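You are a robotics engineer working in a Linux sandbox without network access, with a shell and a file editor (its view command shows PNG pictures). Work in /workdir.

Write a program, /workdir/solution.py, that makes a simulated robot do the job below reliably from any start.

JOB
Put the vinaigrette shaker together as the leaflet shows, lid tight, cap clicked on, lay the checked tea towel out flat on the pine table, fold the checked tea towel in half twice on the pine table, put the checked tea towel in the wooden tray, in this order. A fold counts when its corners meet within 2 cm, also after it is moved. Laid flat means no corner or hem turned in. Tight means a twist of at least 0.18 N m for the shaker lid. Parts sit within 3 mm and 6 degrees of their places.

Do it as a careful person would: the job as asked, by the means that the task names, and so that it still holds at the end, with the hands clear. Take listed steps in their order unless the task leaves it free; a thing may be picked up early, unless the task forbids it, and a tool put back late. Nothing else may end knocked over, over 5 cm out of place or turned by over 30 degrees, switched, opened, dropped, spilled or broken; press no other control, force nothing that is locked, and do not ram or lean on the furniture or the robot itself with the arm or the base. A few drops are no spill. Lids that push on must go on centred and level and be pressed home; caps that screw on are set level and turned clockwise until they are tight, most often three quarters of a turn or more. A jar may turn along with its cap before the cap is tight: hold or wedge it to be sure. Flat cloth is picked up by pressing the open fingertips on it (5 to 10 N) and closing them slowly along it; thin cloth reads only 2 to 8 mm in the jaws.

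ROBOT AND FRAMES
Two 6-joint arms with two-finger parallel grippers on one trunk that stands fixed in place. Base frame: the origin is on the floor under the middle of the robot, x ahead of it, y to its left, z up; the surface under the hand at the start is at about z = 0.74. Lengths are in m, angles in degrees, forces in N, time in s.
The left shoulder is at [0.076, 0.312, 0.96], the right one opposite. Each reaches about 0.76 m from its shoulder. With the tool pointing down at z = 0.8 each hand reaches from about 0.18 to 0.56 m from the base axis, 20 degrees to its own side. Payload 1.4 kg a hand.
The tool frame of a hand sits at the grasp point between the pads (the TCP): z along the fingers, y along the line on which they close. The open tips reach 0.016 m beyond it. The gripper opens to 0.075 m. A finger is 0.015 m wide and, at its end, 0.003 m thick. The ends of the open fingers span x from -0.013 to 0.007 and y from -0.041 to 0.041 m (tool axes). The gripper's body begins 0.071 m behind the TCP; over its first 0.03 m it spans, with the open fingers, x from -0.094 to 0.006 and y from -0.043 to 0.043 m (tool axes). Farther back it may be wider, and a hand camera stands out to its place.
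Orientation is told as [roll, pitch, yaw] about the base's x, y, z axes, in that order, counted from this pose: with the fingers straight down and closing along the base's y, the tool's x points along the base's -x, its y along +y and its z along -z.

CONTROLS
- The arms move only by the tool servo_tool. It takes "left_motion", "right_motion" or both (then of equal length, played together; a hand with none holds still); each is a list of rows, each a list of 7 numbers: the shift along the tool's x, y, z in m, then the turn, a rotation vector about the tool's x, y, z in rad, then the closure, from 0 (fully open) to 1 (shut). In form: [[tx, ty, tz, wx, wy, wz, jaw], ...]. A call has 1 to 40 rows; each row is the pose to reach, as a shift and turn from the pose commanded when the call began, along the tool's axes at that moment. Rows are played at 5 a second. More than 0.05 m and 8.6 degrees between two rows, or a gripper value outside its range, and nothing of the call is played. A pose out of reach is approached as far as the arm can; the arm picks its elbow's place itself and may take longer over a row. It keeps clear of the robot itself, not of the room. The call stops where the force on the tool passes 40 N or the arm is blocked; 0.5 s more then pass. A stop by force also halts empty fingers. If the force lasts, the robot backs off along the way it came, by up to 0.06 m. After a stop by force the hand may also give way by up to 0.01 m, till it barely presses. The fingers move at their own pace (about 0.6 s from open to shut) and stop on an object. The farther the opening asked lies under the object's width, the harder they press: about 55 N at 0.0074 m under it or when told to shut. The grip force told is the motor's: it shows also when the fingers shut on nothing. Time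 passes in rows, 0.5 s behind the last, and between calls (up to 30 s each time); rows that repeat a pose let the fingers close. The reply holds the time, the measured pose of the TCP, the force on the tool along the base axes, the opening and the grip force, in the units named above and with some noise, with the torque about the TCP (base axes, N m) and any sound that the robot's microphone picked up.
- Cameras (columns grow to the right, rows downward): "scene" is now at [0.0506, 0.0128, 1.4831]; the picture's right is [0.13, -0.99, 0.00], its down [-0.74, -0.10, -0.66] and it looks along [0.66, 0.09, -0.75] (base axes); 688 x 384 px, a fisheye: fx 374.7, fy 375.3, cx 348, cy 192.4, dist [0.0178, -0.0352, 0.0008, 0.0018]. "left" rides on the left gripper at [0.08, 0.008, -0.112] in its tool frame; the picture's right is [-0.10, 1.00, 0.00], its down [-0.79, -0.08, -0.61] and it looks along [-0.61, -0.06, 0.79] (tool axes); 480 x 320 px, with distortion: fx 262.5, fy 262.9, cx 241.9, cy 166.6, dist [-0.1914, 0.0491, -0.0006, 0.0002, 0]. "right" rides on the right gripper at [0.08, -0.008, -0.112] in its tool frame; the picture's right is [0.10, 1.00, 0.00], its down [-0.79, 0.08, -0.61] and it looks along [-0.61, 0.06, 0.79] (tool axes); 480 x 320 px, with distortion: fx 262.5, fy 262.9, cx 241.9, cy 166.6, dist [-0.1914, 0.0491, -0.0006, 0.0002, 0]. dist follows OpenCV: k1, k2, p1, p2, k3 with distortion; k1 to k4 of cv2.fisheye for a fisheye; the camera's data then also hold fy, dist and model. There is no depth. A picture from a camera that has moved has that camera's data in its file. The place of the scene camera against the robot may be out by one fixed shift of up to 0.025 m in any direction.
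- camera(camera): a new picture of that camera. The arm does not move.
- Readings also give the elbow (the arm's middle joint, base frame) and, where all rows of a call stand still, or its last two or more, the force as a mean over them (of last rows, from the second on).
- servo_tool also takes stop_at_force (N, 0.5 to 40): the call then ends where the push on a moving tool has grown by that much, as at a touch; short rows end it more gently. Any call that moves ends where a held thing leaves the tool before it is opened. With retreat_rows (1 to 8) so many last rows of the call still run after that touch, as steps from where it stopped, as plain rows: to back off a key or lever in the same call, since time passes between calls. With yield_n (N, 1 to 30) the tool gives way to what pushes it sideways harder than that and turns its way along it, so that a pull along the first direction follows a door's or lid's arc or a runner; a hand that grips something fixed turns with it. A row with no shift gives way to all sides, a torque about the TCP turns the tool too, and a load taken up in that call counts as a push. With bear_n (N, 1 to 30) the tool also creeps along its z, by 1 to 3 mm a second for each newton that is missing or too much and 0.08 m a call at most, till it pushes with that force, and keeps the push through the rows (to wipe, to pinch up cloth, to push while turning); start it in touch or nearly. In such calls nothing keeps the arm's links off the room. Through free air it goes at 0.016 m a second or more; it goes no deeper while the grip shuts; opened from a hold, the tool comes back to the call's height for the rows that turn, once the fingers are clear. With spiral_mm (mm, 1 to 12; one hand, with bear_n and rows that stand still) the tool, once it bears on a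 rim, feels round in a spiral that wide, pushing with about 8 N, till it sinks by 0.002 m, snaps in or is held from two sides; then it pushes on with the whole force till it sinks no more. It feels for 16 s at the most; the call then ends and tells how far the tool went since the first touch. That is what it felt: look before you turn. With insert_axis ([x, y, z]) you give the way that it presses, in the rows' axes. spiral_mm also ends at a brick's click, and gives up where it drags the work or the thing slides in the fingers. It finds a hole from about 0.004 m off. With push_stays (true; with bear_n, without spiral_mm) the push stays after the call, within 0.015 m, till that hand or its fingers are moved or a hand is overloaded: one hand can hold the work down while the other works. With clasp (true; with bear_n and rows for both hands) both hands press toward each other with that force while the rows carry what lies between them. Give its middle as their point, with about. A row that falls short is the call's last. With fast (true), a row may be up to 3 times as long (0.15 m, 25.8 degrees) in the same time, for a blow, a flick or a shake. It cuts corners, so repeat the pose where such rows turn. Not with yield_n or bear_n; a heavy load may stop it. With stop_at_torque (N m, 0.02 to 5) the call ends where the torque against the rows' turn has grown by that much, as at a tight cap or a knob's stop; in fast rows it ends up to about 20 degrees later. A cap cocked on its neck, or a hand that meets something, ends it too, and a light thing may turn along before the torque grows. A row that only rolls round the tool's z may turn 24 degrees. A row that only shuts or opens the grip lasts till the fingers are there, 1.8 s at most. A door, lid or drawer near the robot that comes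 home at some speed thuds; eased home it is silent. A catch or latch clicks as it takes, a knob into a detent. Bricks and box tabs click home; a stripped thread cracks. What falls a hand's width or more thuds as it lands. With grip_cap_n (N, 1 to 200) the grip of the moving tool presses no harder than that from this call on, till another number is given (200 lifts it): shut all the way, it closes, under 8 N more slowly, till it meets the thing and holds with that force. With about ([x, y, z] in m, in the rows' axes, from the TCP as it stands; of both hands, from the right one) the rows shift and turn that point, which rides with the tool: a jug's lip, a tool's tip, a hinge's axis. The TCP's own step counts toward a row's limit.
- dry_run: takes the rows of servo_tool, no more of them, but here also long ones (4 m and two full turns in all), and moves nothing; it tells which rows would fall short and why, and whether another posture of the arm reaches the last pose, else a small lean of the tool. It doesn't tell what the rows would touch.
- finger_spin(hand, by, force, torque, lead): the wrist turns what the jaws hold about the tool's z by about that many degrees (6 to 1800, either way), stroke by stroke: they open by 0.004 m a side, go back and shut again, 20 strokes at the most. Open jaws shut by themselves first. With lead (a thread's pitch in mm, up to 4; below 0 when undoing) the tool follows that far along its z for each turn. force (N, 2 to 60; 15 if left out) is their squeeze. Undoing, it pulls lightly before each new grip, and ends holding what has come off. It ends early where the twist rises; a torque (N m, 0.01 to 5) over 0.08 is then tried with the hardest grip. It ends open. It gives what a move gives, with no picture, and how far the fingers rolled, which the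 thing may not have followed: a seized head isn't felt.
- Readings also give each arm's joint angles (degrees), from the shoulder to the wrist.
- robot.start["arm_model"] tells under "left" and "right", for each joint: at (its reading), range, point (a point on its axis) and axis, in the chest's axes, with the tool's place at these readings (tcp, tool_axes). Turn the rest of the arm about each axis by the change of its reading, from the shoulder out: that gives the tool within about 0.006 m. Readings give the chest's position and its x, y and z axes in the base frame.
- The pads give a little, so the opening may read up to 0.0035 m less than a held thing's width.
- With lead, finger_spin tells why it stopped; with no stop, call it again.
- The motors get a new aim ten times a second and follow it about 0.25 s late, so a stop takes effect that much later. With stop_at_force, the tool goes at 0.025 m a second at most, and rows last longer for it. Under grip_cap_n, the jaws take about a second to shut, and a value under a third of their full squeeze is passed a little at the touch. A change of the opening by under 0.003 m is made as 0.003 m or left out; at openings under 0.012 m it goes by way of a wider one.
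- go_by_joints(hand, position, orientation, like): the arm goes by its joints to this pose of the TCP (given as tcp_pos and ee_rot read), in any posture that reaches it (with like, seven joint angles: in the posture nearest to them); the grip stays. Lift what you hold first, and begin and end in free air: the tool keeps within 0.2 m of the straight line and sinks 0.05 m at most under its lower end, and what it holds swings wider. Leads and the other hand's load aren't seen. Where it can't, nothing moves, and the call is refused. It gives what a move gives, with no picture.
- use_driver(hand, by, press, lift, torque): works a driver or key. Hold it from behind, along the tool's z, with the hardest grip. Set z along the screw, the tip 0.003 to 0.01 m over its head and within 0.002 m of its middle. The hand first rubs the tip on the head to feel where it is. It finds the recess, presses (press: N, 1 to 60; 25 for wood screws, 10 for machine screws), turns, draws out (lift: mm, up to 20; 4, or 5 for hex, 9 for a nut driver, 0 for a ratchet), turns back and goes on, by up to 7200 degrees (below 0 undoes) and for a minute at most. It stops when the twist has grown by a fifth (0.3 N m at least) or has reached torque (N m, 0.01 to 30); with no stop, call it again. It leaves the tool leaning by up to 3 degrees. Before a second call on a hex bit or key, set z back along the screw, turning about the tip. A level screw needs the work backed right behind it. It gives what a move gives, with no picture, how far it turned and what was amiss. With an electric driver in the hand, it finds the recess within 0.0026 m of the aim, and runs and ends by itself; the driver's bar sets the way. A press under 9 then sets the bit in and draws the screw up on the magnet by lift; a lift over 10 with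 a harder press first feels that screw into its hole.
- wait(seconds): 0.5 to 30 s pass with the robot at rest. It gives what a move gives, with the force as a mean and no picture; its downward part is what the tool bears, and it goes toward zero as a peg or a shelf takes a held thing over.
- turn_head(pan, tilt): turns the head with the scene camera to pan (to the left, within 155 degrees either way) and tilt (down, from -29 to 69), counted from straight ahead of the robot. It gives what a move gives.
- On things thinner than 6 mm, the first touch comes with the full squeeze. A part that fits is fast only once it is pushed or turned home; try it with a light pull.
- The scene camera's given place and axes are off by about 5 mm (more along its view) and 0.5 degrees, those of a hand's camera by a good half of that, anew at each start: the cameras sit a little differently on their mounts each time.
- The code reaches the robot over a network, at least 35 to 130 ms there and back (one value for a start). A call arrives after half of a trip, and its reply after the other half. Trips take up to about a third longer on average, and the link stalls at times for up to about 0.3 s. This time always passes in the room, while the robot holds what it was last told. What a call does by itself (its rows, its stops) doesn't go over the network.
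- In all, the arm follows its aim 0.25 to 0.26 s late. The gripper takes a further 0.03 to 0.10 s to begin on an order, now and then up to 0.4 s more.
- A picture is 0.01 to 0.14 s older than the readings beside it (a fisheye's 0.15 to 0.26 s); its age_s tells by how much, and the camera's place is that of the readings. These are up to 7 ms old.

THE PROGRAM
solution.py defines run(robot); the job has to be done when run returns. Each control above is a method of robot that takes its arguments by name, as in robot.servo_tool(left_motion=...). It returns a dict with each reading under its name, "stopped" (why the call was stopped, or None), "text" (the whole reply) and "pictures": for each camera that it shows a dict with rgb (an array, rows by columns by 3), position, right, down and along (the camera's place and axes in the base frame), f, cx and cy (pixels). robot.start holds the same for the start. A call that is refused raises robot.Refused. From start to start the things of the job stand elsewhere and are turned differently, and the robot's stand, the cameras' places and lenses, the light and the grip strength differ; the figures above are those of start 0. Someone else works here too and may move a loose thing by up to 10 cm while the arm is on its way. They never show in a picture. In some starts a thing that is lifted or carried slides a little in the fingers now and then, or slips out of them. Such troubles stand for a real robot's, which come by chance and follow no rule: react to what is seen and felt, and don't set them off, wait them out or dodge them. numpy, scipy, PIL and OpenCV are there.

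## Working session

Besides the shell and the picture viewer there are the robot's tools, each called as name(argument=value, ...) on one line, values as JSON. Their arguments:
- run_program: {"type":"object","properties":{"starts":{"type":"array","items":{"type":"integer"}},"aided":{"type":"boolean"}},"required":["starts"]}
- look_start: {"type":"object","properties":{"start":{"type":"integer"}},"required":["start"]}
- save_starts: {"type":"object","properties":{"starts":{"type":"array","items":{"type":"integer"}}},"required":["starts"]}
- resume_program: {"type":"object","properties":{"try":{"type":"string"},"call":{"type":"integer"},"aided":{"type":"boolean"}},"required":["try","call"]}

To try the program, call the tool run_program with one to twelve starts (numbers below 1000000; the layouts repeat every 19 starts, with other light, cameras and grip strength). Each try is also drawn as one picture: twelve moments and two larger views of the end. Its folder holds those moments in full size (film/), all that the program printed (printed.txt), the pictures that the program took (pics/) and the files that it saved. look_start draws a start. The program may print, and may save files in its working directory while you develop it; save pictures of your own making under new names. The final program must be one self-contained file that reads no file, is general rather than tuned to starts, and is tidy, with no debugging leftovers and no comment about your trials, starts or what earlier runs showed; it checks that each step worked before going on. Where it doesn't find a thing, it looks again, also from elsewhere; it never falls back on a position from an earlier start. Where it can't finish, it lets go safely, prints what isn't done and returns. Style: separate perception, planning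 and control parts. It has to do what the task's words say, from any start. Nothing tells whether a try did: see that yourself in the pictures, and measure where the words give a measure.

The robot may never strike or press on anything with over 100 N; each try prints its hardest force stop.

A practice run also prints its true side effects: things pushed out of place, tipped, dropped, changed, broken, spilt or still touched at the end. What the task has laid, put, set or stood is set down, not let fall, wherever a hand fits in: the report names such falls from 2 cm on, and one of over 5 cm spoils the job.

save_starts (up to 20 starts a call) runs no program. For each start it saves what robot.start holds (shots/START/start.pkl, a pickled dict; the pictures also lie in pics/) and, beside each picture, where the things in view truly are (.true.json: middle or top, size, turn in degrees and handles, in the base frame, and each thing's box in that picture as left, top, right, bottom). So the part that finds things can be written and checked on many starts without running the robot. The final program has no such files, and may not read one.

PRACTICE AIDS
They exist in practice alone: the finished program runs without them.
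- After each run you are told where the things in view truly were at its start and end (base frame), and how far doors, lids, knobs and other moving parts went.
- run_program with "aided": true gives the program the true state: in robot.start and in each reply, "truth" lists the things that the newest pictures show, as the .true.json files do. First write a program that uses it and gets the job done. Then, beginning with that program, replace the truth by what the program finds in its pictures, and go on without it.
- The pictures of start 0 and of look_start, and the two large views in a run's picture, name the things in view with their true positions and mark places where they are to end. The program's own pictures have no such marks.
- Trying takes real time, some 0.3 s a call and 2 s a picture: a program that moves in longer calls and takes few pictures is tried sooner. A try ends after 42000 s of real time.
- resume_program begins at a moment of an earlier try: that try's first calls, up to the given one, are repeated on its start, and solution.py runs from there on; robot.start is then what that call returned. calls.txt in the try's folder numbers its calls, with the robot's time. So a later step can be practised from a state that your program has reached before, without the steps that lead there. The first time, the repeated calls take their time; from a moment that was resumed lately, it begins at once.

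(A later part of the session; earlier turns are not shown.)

View /workdir/view/a.png

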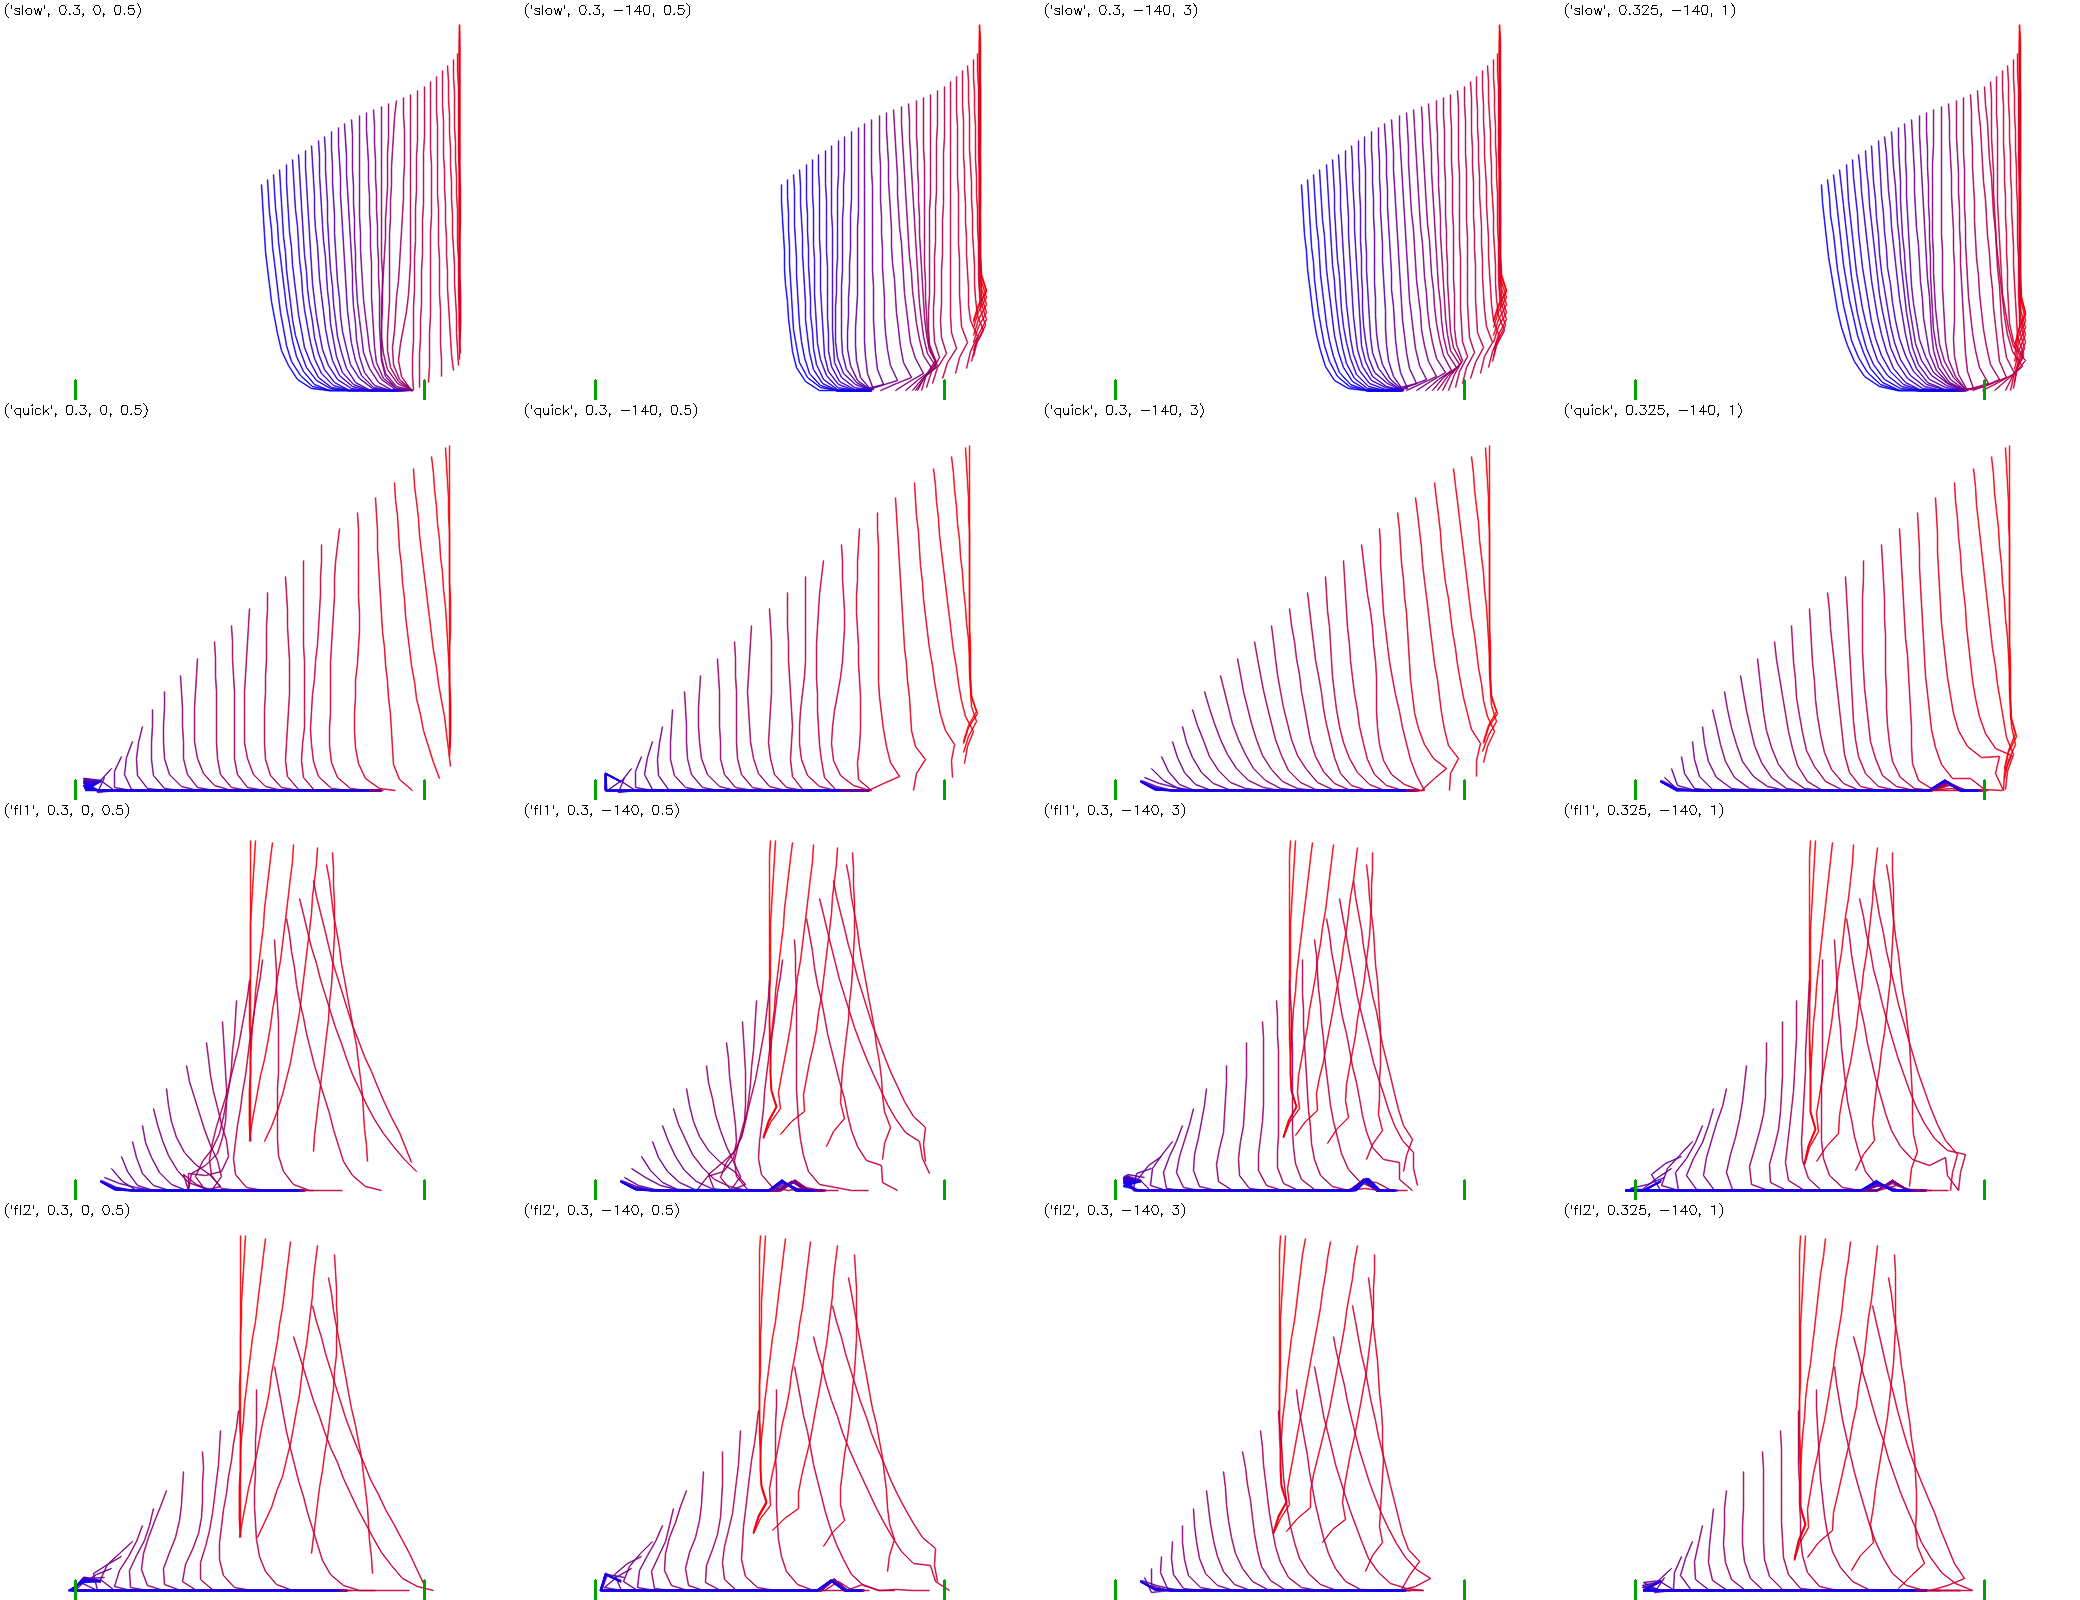

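```bash
cd /workdir/dev && cat > ch2.py <<'E'
from ch import *
import sys
lim=float(sys.argv[1]); rng=np.random.default_rng(0)
V=[(.285,-110,2.),(.32,-110,.6),(.32,-110,2.),(.285,-110,.6)]
def build(z):
    st=z[2:].reshape(-1,2); st=st*np.minimum(1,lim/np.linalg.norm(st,axis=1))[:,None]
    p=np.vstack([z[:2],z[:2]+np.cumsum(st,0)]); return p
mean=np.array([400,360,47,-3,47,-8,-15,-45,-15,-45,-20,-42,-25,-35.]); sd=np.array([20,8]+[14]*12)*1.
def cost(Z,show=False):
    P=[build(z) for z in Z]; paths=np.array([pad(list(map(tuple,p)),12) for p in P for v in V]); a=np.array(V*len(Z))
    fr=sim(paths,a[:,0],a[:,1],a[:,2],T=1.7); x=fr[-1]; e=np.diff(x,axis=1)
    back=np.maximum(-e[...,0],0).sum(1); hem=x[:,:,0].max(1); far=fr[...,0].max((0,2))
    k=np.argmax(fr[:,:,-1,1]<0.012,0); f=fr[k,np.arange(len(k))]; d=f[:,-1]-f[:,-3]; ang=np.degrees(np.arctan2(d[:,0],-d[:,1]))
    h=paths[:,-1]; c=back*300+np.maximum(.565-hem,0)*200+np.maximum(far-.605,0)*300+np.maximum(20-ang,0)/8+np.maximum(h[:,1]-.19,0)*100+np.maximum(paths[:,:,0].max(1)-.55,0)*200+np.maximum(.35-paths[:,0,1],0)*300
    if show: draw(fr,[f'{v} {a:.0f}' for v,a in zip(V*len(Z),ang)]); print(np.round(hem,3),np.round(far,3),ang.round(),back.round(3))
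    return c.reshape(len(Z),-1).mean(1)
for it in range(9):
    Z=mean+sd*rng.normal(size=(40,14)); Z[0]=mean; c=cost(Z); el=Z[np.argsort(c)[:8]]; mean=el.mean(0); sd=.6*sd+.4*(el.std(0)+1.5)
print(cost([mean],True),build(mean).round().astype(int).tolist())
import shutil; shutil.copy('/workdir/view/a.png',f'/tmp/ch{int(lim)}.png')
E
time (python3 ch2.py 47 & python3 ch2.py 85; wait); python3 -c "
import cv2,numpy as np; cv2.imwrite('/workdir/view/a.png',np.vstack([cv2.imread(f'/tmp/ch{k}.png') for k in (47,85)]))"
```

```text
[0.567 0.584 0.579 0.555] [0.579 0.605 0.583 0.596] [  5. -11. -18.  11.] [0.    0.036 0.036 0.005]
[9.13200727] [[448, 360], [494, 348], [539, 335], [511, 297], [508, 250], [490, 206], [449, 184]]
[0.551 0.588 0.581 0.543] [0.572 0.605 0.581 0.593] [15. 21.  3. 33.] [0. 0. 0. 0.]
[2.50570276] [[410, 371], [472, 372], [520, 371], [491, 331], [495, 251], [467, 184], [406, 161]]
real	0m48.590s
user	1m35.274s
sys	0m0.108s
```

View /workdir/view/a.png

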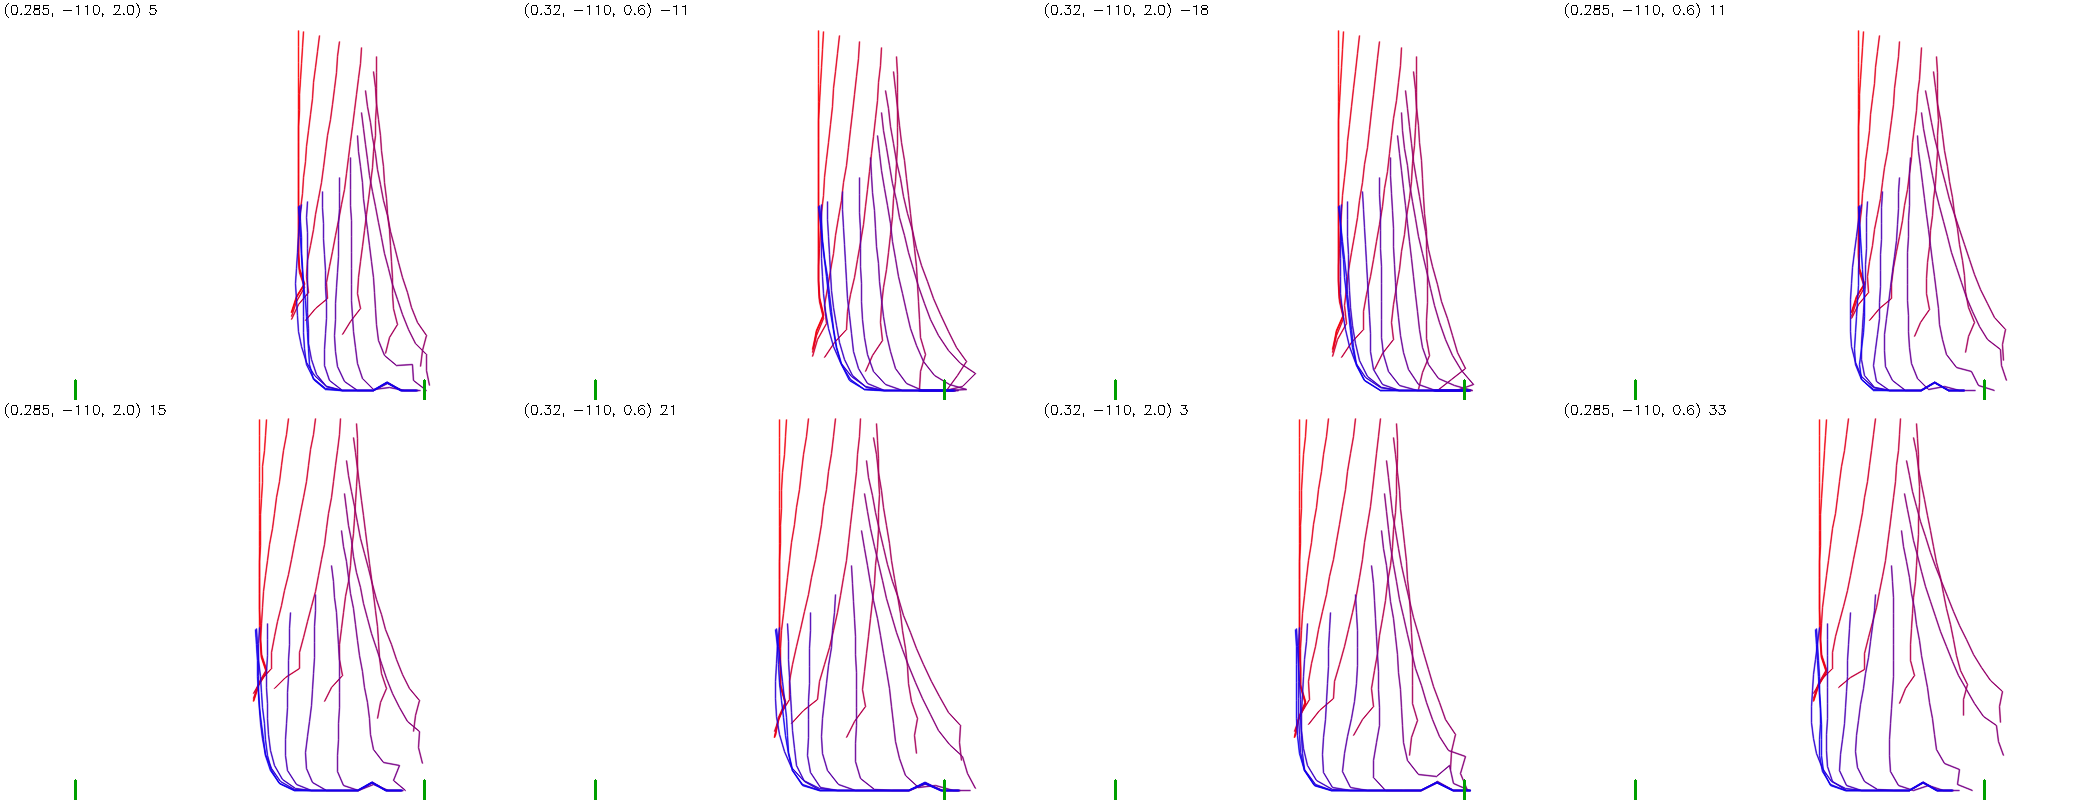

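```bash
cd /workdir/dev && for s in 207 212 213 214 215 216; do echo == $s; grep -h " shown \| third \| upper \| trailed \| stretched\| corner " ../runs/137_start$s/trace.txt | cut -c1-170 | sed 's/open 0.*//' | tail -24; done | head -100; python3 w4.py 4 0.8 $(for s in 213 214 215 216; do echo 137_$s:$(grep " shown " ../runs/137_start$s/trace.txt | sed 's/\].*//;s/\[//' | paste -sd,); done)
```

```text
== 207
[282] corner right 180 False (94, [-1, 9, 0], {3: [6, -2, 1]})
[294] trailed 1 (array([ 0.328, -0.013,  0.74 ]), 92, {1: [24, -5, 3]}, 514)
[296] corner left 92 False (103, [5, -4, 0], {1: [19, -2, 3]})
[312] stretched 0.4497 0.5697 0.5603 3.48 
[314] shown 1 [(91, np.True_, 439, {2: [-2, 4, 3]}), (94, np.True_, 304, {0: [-1, 0, 1]})]
[314] upper 12.27
[314] third left 91 True 24 {2: [-2, 4, 3]}
[320] corner left 91 True (91, [5, -13, 0], {2: [-1, 4, 3]})
[338] stretched 0.412 0.492 0.4573 3.94 
[347] stretched 0.4369 0.4769 0.4538 3.34 
[524] corner right 88 False (95, [-5, -4, 0], {})
[535] trailed 1 (array([ 0.434, -0.264,  0.74 ]), 90, {}, 321)
[538] trailed 0.684 (array([ 0.393, -0.021,  0.74 ]), 86, {}, 319)
[540] corner left 86 False (90, [-3, -7, 0], {})
[557] stretched 0.2797 0.3797 0.3638 4.205 
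[559] shown 1 [(92, np.True_, 198, {})]
[567] corner right 92 True (91, [-3, 1, 0], {})
[581] trailed 1 (array([ 0.467, -0.34 ,  0.74 ]), 180, {}, 290)
[584] trailed 0.6173 (array([ 0.507, -0.005,  0.74 ]), 112, {}, 312)
[586] corner left 112 False (180, [-5, -14, 0], {0: [-44, -27, 1], 1: [-55, 12, 5]})
[602] stretched 0.2631 0.3431 0.3339 3.235 
[604] shown 1 []
== 212
[417] corner left 89 True (88, [1, -1, 0], {2: [-14, -5, 1]})
[418] corner right 109 True (107, [-2, 0, 0], {3: [-10, -3, 5]})
[438] stretched 0.4355 0.4955 0.4678 5.26 
[447] stretched 0.4481 0.4881 0.4675 5.285 
[486] corner left 75 True (93, [-9, -11, 0], {1: [-1, 2, 24]})
[487] corner right 91 True (86, [-6, -4, 0], {0: [4, 5, 1]})
[507] corner left 75 True (65, [-22, 5, 0], {1: [11, -3, 14]})
[530] stretched 0.4412 0.5012 0.4702 3.55 
[541] stretched 0.4537 0.4937 0.4717 3.605 
[614] corner right 83 True (94, [-3, 2, 0], {0: [2, 3, 2]})
[627] trailed 1 (array([ 0.444, -0.064,  0.74 ]), 180, {2: [3, -12, 2]}, 467)
[630] trailed 0.9938 (array([ 0.39 , -0.072,  0.74 ]), 180, {1: [20, -53, 2], 2: [-31, -31, 4]}, 455)
[633] trailed 0.9679 (array([ 0.404, -0.034,  0.74 ]), 180, {2: [-36, -13, 5]}, 472)
[635] corner left 180 False (180, [0, -3, 0], {2: [-35, -10, 5]})
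[657] stretched 0.4484 0.6084 0.5963 3.96 
[659] shown 1 [(123, False, 287, {3: [-5, -1, 11]})]
[659] upper -17.98
[659] third right 123 False 1 {3: [-5, -1, 11]}
[665] stretched 0.5735 0.6335 0.6066 3.68 
[667] shown -1 [(110, np.True_, 303, {3: [-3, -5, 4]}), (91, np.True_, 446, {1: [-3, -5, 13]})]
[667] third left 91 True 8 {1: [-3, -5, 13]}
[673] corner left 91 True (95, [-11, -28, 0], {1: [0, -3, 13]})
[688] stretched 0.4058 0.4658 0.4544 4.85 
[697] stretched 0.435 0.475 0.4568 5.06 
== 213
[289] corner right 180 False (95, [-1, 12, 0], {3: [3, -1, 1]})
[301] trailed 1 (array([ 0.406, -0.016,  0.74 ]), 91, {1: [5, -4, 1]}, 506)
[303] corner left 91 True (91, [2, -7, 0], {1: [3, 2, 1]})
[324] stretched 0.4651 0.6451 0.6269 3.82 
[326] shown 1 [(95, np.True_, 303, {0: [2, -2, 2]})]
[326] upper 13.95
[331] stretched 0.6048 0.6448 0.625 3.25 
[333] shown -1 [(89, np.True_, 310, {0: [2, -2, 1]}), (88, np.True_, 450, {2: [0, -2, 5]})]
[333] third right 89 True 15 {0: [2, -2, 1]}
[339] corner right 89 True (92, [-9, 26, 0], {0: [4, -2, 1]})
[354] stretched 0.3879 0.4679 0.4579 3.485 
[363] stretched 0.4387 0.4787 0.4601 3.415 
[389] corner left 93 True (88, [6, -3, 0], {1: [1, 5, 1]})
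[390] corner right 80 True (81, [1, 3, 0], {0: [2, 1, 2]})
[408] stretched 0.4367 0.4767 0.4629 3.605 
[417] stretched 0.4462 0.4862 0.4651 5.405 
== 214
[458] shown 1 [(94, np.True_, 298, {0: [-2, 0, 2]})]
[458] upper 7.499
[463] stretched 0.5917 0.6317 0.6157 3.637 
[465] shown -1 [(115, False, 271, {0: [-26, 13, 1]}), (94, np.True_, 430, {2: [1, 1, 5]})]
[465] third right 115 False 1 {0: [-26, 13, 1]}
[473] corner right 95 True (91, [-2, -4, 0], {0: [3, 1, 1]})
[485] trailed 1 (array([ 0.378, -0.045,  0.74 ]), 84, {2: [-2, -13, 1]}, 482)
[487] corner left 84 False (180, [-14, -12, 0], {2: [12, -1, 1]})
[520] corner right 96 True (93, [-18, 8, 0], {1: [3, -2, 39]})
[532] trailed 1 (array([ 0.349, -0.385,  0.74 ]), 50, {0: [-1, 8, 8]}, 273)
[535] trailed 0.5803 (array([ 0.369, -0.005,  0.74 ]), 67, {0: [-9, 12, 22]}, 274)
[537] corner left 67 False (39, [-9, -9, 0], {0: [0, 21, 22]})
[558] stretched 0.2293 0.4293 0.4214 4.409 
[560] shown 1 [(104, False, 178, {2: [9, -4, 11]})]
[568] corner right 84 False (79, [-3, -6, 0], {1: [-3, 7, 14]})
[578] trailed 1 (array([0.373, 0.008, 0.74 ]), 88, {3: [-18, -24, 1]}, 528)
[580] corner left 88 True (81, [-2, -5, 0], {3: [-16, -19, 1]})
[600] stretched 0.4958 0.6558 0.6373 3.402 
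[602] shown 1 [(93, np.True_, 291, {2: [0, 2, 4]})]
[602] upper -17.94
[602] third right 93 True 24 {2: [0, 2, 4]}
[608] corner right 93 True (101, [40, 53, 0], {2: [0, -5, 3]})
[626] stretched 0.3596 0.4796 0.4531 4.101 
[635] stretched 0.4345 0.4745 0.4526 4.226 
== 215
[445] corner right 90 False (97, [-4, -1, 0], {1: [-2, 8, 1]})
[457] trailed 1 (array([0.306, 0.003, 0.74 ]), 84, {3: [3, 2, 3]}, 531)
[459] corner left 84 False (63, [2, -11, 0], {3: [1, 13, 3]})
[478] stretched 0.4866 0.6266 0.5956 4.327 
[480] shown 1 [(92, np.True_, 296, {2: [0, -1, 1]})]
[480] upper -12.31
[480] third right 92 True 26 {2: [0, -1, 1]}
[486] corner right 92 True (97, [23, 30, 0], {2: [-1, -1, 1]})
[502] stretched 0.3653 0.4453 0.4322 3.265 
```

View /workdir/view/a.png

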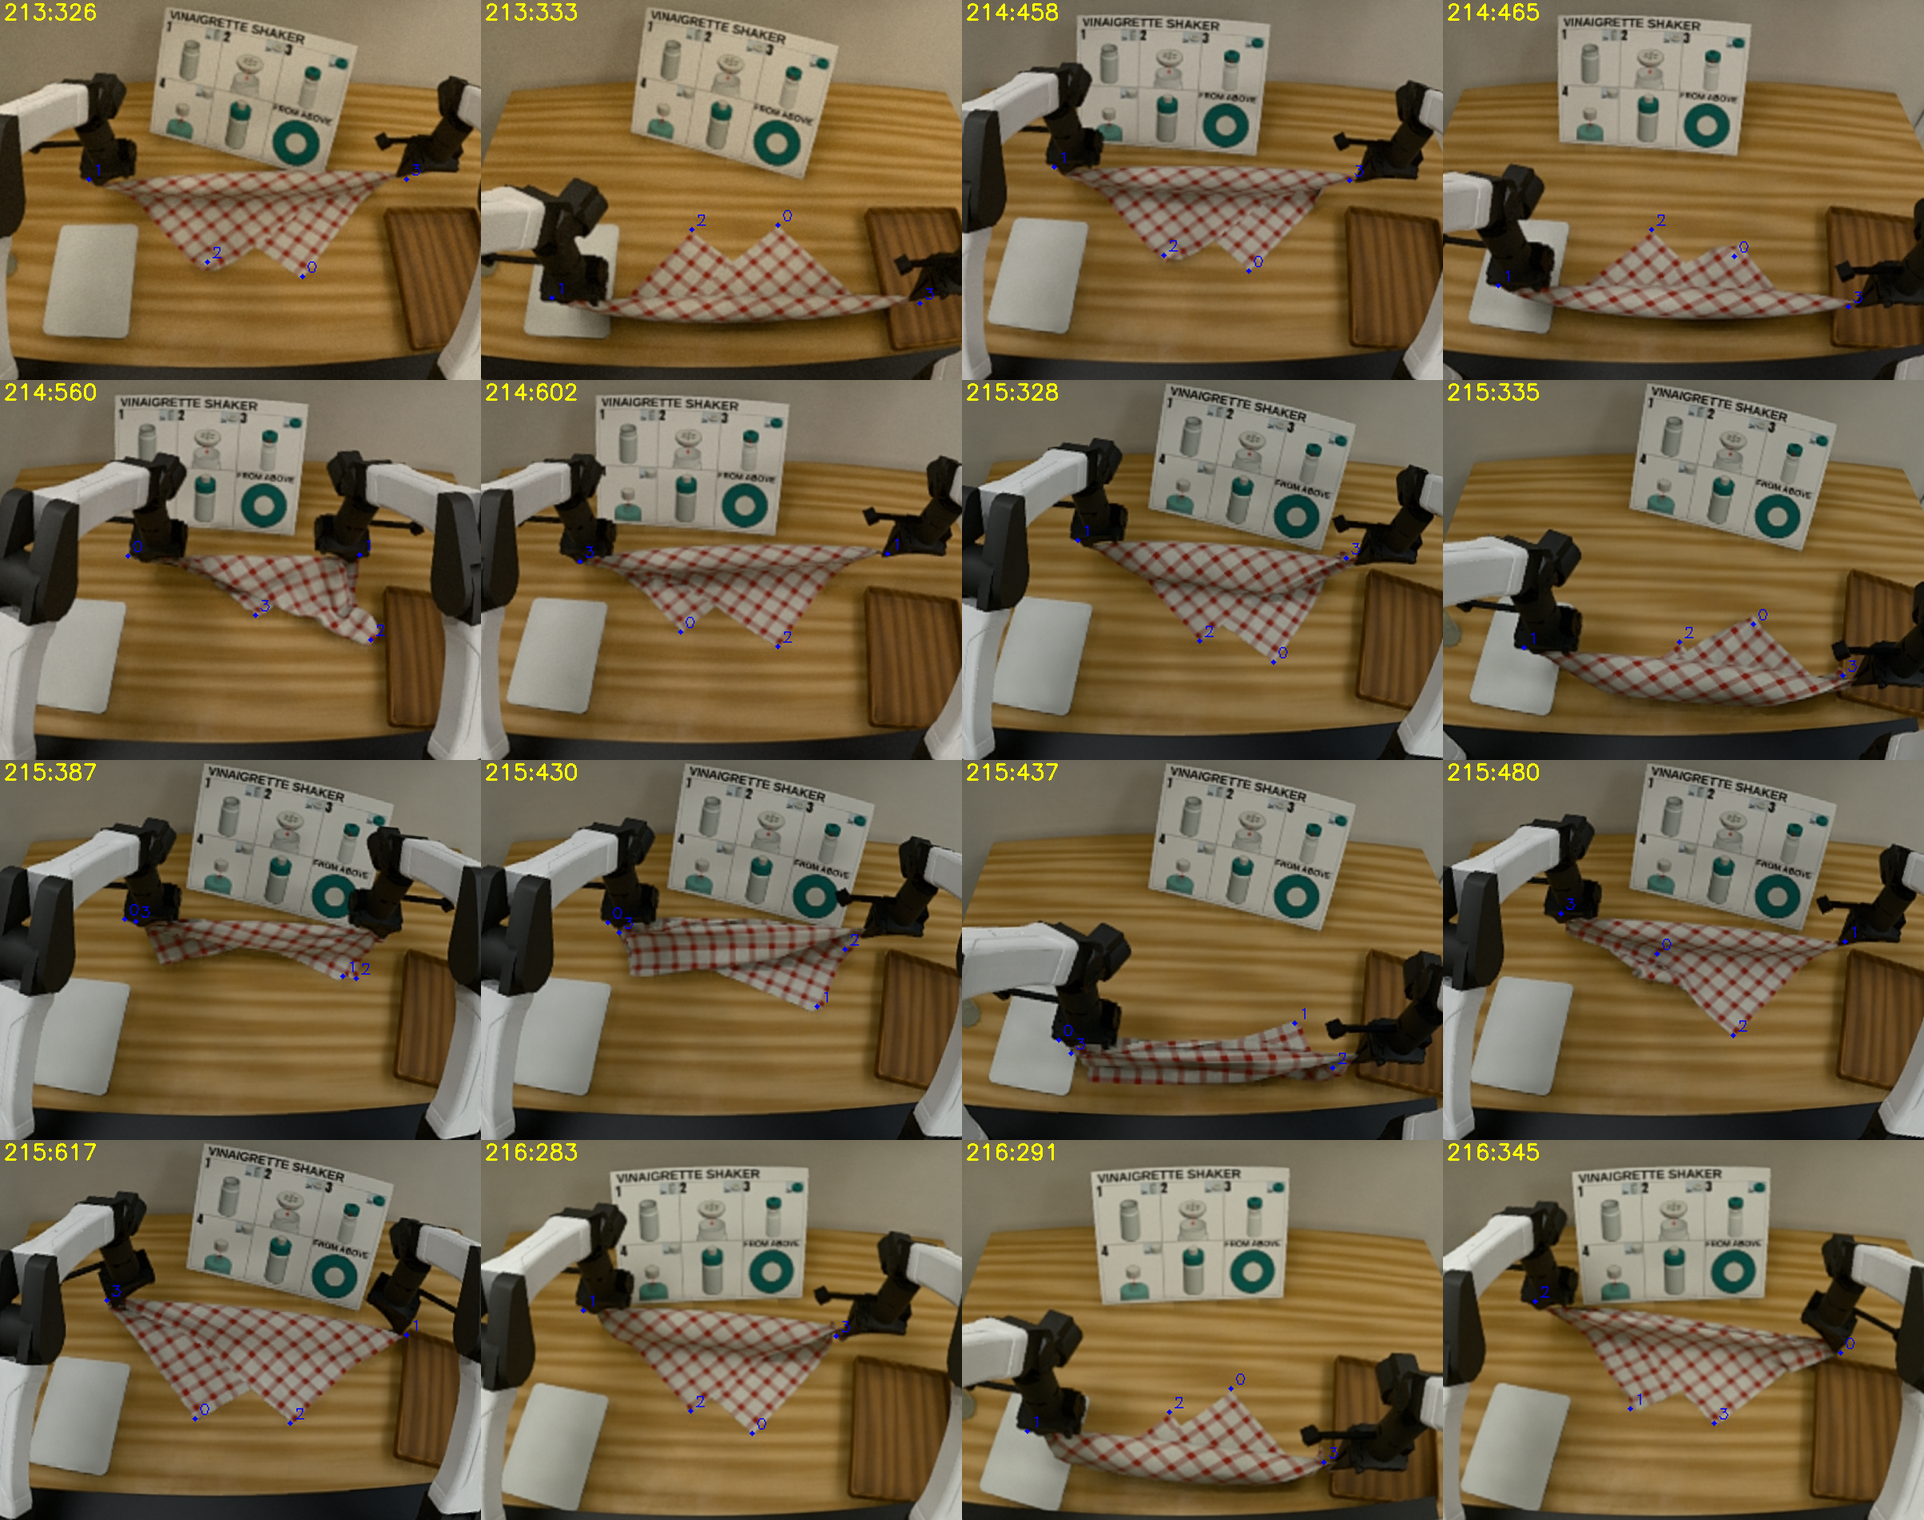

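```bash
cd /workdir/dev && for s in 215 216; do echo == $s; grep -h " shown \| third \| upper \| stretched\| corner \| pinched" ../runs/137_start$s/trace.txt | cut -c1-170 | sed 's/open 0.*//' | head -10; done; grep -h " upper " ../runs/13[67]*/trace.txt | awk '{printf "%d ",$3}'; for s in 208 210; do echo; echo == $s; grep -n "TROUBLE" ../runs/137_start$s/trace.txt | head -3; done; sed -n '/^\[6[0-9]\]/,/^\[93\]/p' ../runs/137_start208/trace.txt | cut -c1-220 | head -40
```

```text
== 215
[293] corner right 180 False (108, [0, 2, 0], {3: [-2, 46, 1]})
[300] pinched [('right', 0.0034, -31, 8, 'holds c3 at [ 3. 23. -7.]')]
[306] corner left 83 True (82, [2, -7, 0], {1: [-1, 7, 1]})
[315] pinched [('left', 0.0018, -95, 8, 'holds c1 at [-3. 22.  5.]')]
[326] stretched 0.4161 0.5761 0.5604 3.265 
[328] shown 1 [(86, np.True_, 270, {0: [1, 2, 1]}), (93, np.True_, 359, {2: [-1, 2, 4]})]
[328] upper 5.307
[333] stretched 0.5458 0.5858 0.5739 3.931 
[335] shown -1 [(85, False, 254, {0: [-22, 2, 1]})]
[335] third right 85 False 1 {0: [-22, 2, 1]}
== 216
[247] corner right 180 False (111, [1, 1, 0], {})
[255] pinched [('right', 0.0024, 0, 9, 'holds c3 at [-16.  49.  -6.]')]
[261] corner left 89 False (112, [-17, -13, 0], {1: [18, 1, 1]})
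[270] pinched [('left', 0.0032, -104, 17, 'holds c1 at [ 3. 23. -7.]')]
[281] stretched 0.3787 0.5387 0.5194 3.476 
[283] shown 1 [(88, np.True_, 273, {0: [3, 0, 1]}), (90, np.True_, 343, {2: [1, 1, 4]})]
[283] upper -3.648
[283] third right 88 True 15 {0: [3, 0, 1]}
[289] stretched 0.4945 0.5545 0.5232 3.671 
[291] shown -1 [(84, np.True_, 261, {0: [1, 1, 6]})]
8 -10 10 2 -17 -7 -8 -6 15 3 -25 10 8 -12 20 9 -16 -14 -7 12 1 -15 -7 10 -21 -2 20 11 -20 -2 26 -4 17 12 -12 -11 -1 -17 -29 15 -11 11 -7 -17 13 7 -17 5 -12 -10 -3 -1 10 
== 208
33:[92] TROUBLE 196 the strainer is not on the shaker ['press_home', 'inspect']
51:[126] TROUBLE 278 the strainer is not to be found ['bring', 'upright', 'locate']
70:[167] TROUBLE 391 the strainer is not to be found ['bring', 'upright', 'locate']

== 210
44:[122] TROUBLE 245 stopped in row 6 (left hand): the held thing left  ['bring', 'carry', 'travel']
107:[334] TROUBLE 670 stopped in row 6 (left hand): the held thing left  ['bring', 'carry', 'travel']
133:[397] TROUBLE 793 the cap catches on the rim ['slip_on']
[63] located bottle 0.6761 [0.376 0.016 0.8  ] 0.0008489 err [0.1 2.1 0.2] t0/0
[67] located strainer 0.863 [0.47  0.219 0.754] 1.783e-05 err [-0.4  1.8 -0.1] t0/0
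[69] last look 0.8555 [-1.452 -1.849 -0.357]
[70] settle [(2.7)]
[71] settle [(3.4)]
[72] settle [(0.5)]
[75] gripped 0.0473 [ 2.465  1.493 -2.18 ]
[79] held 0.8314 [ 1.518 -0.071 17.26 ] 0.9838 err [ 2.1  1.2 -0.3] t1/2
[79] target 0.6202 [ 0.094 -2.409  0.   ] err [ 0.2 -0.3  0.1] t0/0
[80] settle [(6.6)]
[81] settle [(0.9)]
[85] lowered [ 1.622 -1.431  6.602] [-0.28 -0.98  6.33]
[92] inspected strainer 0.2489 [-4.237 -0.585 -1.463] 5.588 err [-9.2 12.5 -9.3] t6/0
[92] TROUBLE 196 the strainer is not on the shaker ['press_home', 'inspect']
[98] located bottle 0.4366 [0.376 0.016 0.8  ] 0.0007172 err [0.3 1.9 0.1] t0/0
[108] find strainer 0.4831 0.2566 [ 0.32  -0.211  0.749] 175.3
[108] find strainer 0.3021 0.2956 [ 0.289 -0.084  0.759] 147.2
[108] find strainer 0.2737 0.3253 [ 0.517 -0.161  0.754] 161.7
[122] find strainer 0.2281 0.3628 [ 0.517 -0.162  0.754] 162.7
[122] find strainer 0.2219 0.2567 [ 0.312 -0.214  0.748] 176.5
[122] find strainer 0.2173 0.2692 [ 0.355 -0.183  0.759] 146.7
[126] located strainer 0.2156 [ 0.516 -0.162  0.75 ] 172.4 err [ 134.7 -165.  -117. ] t172/0
[126] find strainer 0.2219 0.2567 [ 0.312 -0.214  0.748] 176.5
[126] find strainer 0.2173 0.2692 [ 0.355 -0.183  0.759] 146.7
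[126] find strainer 0.1975 0.2754 [ 0.3   -0.086  0.753] 162.8
[126] find strainer 0.2219 0.2567 [ 0.312 -0.214  0.748] 176.5
[126] find strainer 0.2173 0.2692 [ 0.355 -0.183  0.759] 146.7
[126] find strainer 0.1975 0.2754 [ 0.3   -0.086  0.753] 162.8
[126] find strainer 0.2219 0.2567 [ 0.312 -0.214  0.748] 176.5
[126] find strainer 0.2173 0.2692 [ 0.355 -0.183  0.759] 146.7
[126] find strainer 0.1975 0.2754 [ 0.3   -0.086  0.753] 162.8
[126] TROUBLE 278 the strainer is not to be found ['bring', 'upright', 'locate']
[133] located bottle 0.4566 [0.377 0.015 0.8  ] 0.0007716 err [0.7 1.5 0.2] t0/0
[143] find strainer 0.4716 0.246 [ 0.307 -0.211  0.753] 165.2
[143] find strainer 0.3228 0.2777 [ 0.302 -0.082  0.75 ] 170.6
[143] find strainer 0.2994 0.3944 [ 0.416 -0.203  0.747] 1.174e-05
[148] located strainer 0.1443 [ 0.419 -0.203  0.751] 171.2 err [  38.3 -206.  -116.4] t171/0
[163] find strainer 0.2305 0.3697 [ 0.517 -0.162  0.753] 163
[163] find strainer 0.2226 0.2749 [ 0.355 -0.185  0.758] 150.4
[163] find strainer 0.2165 0.2814 [ 0.309 -0.21   0.753] 165.3
```

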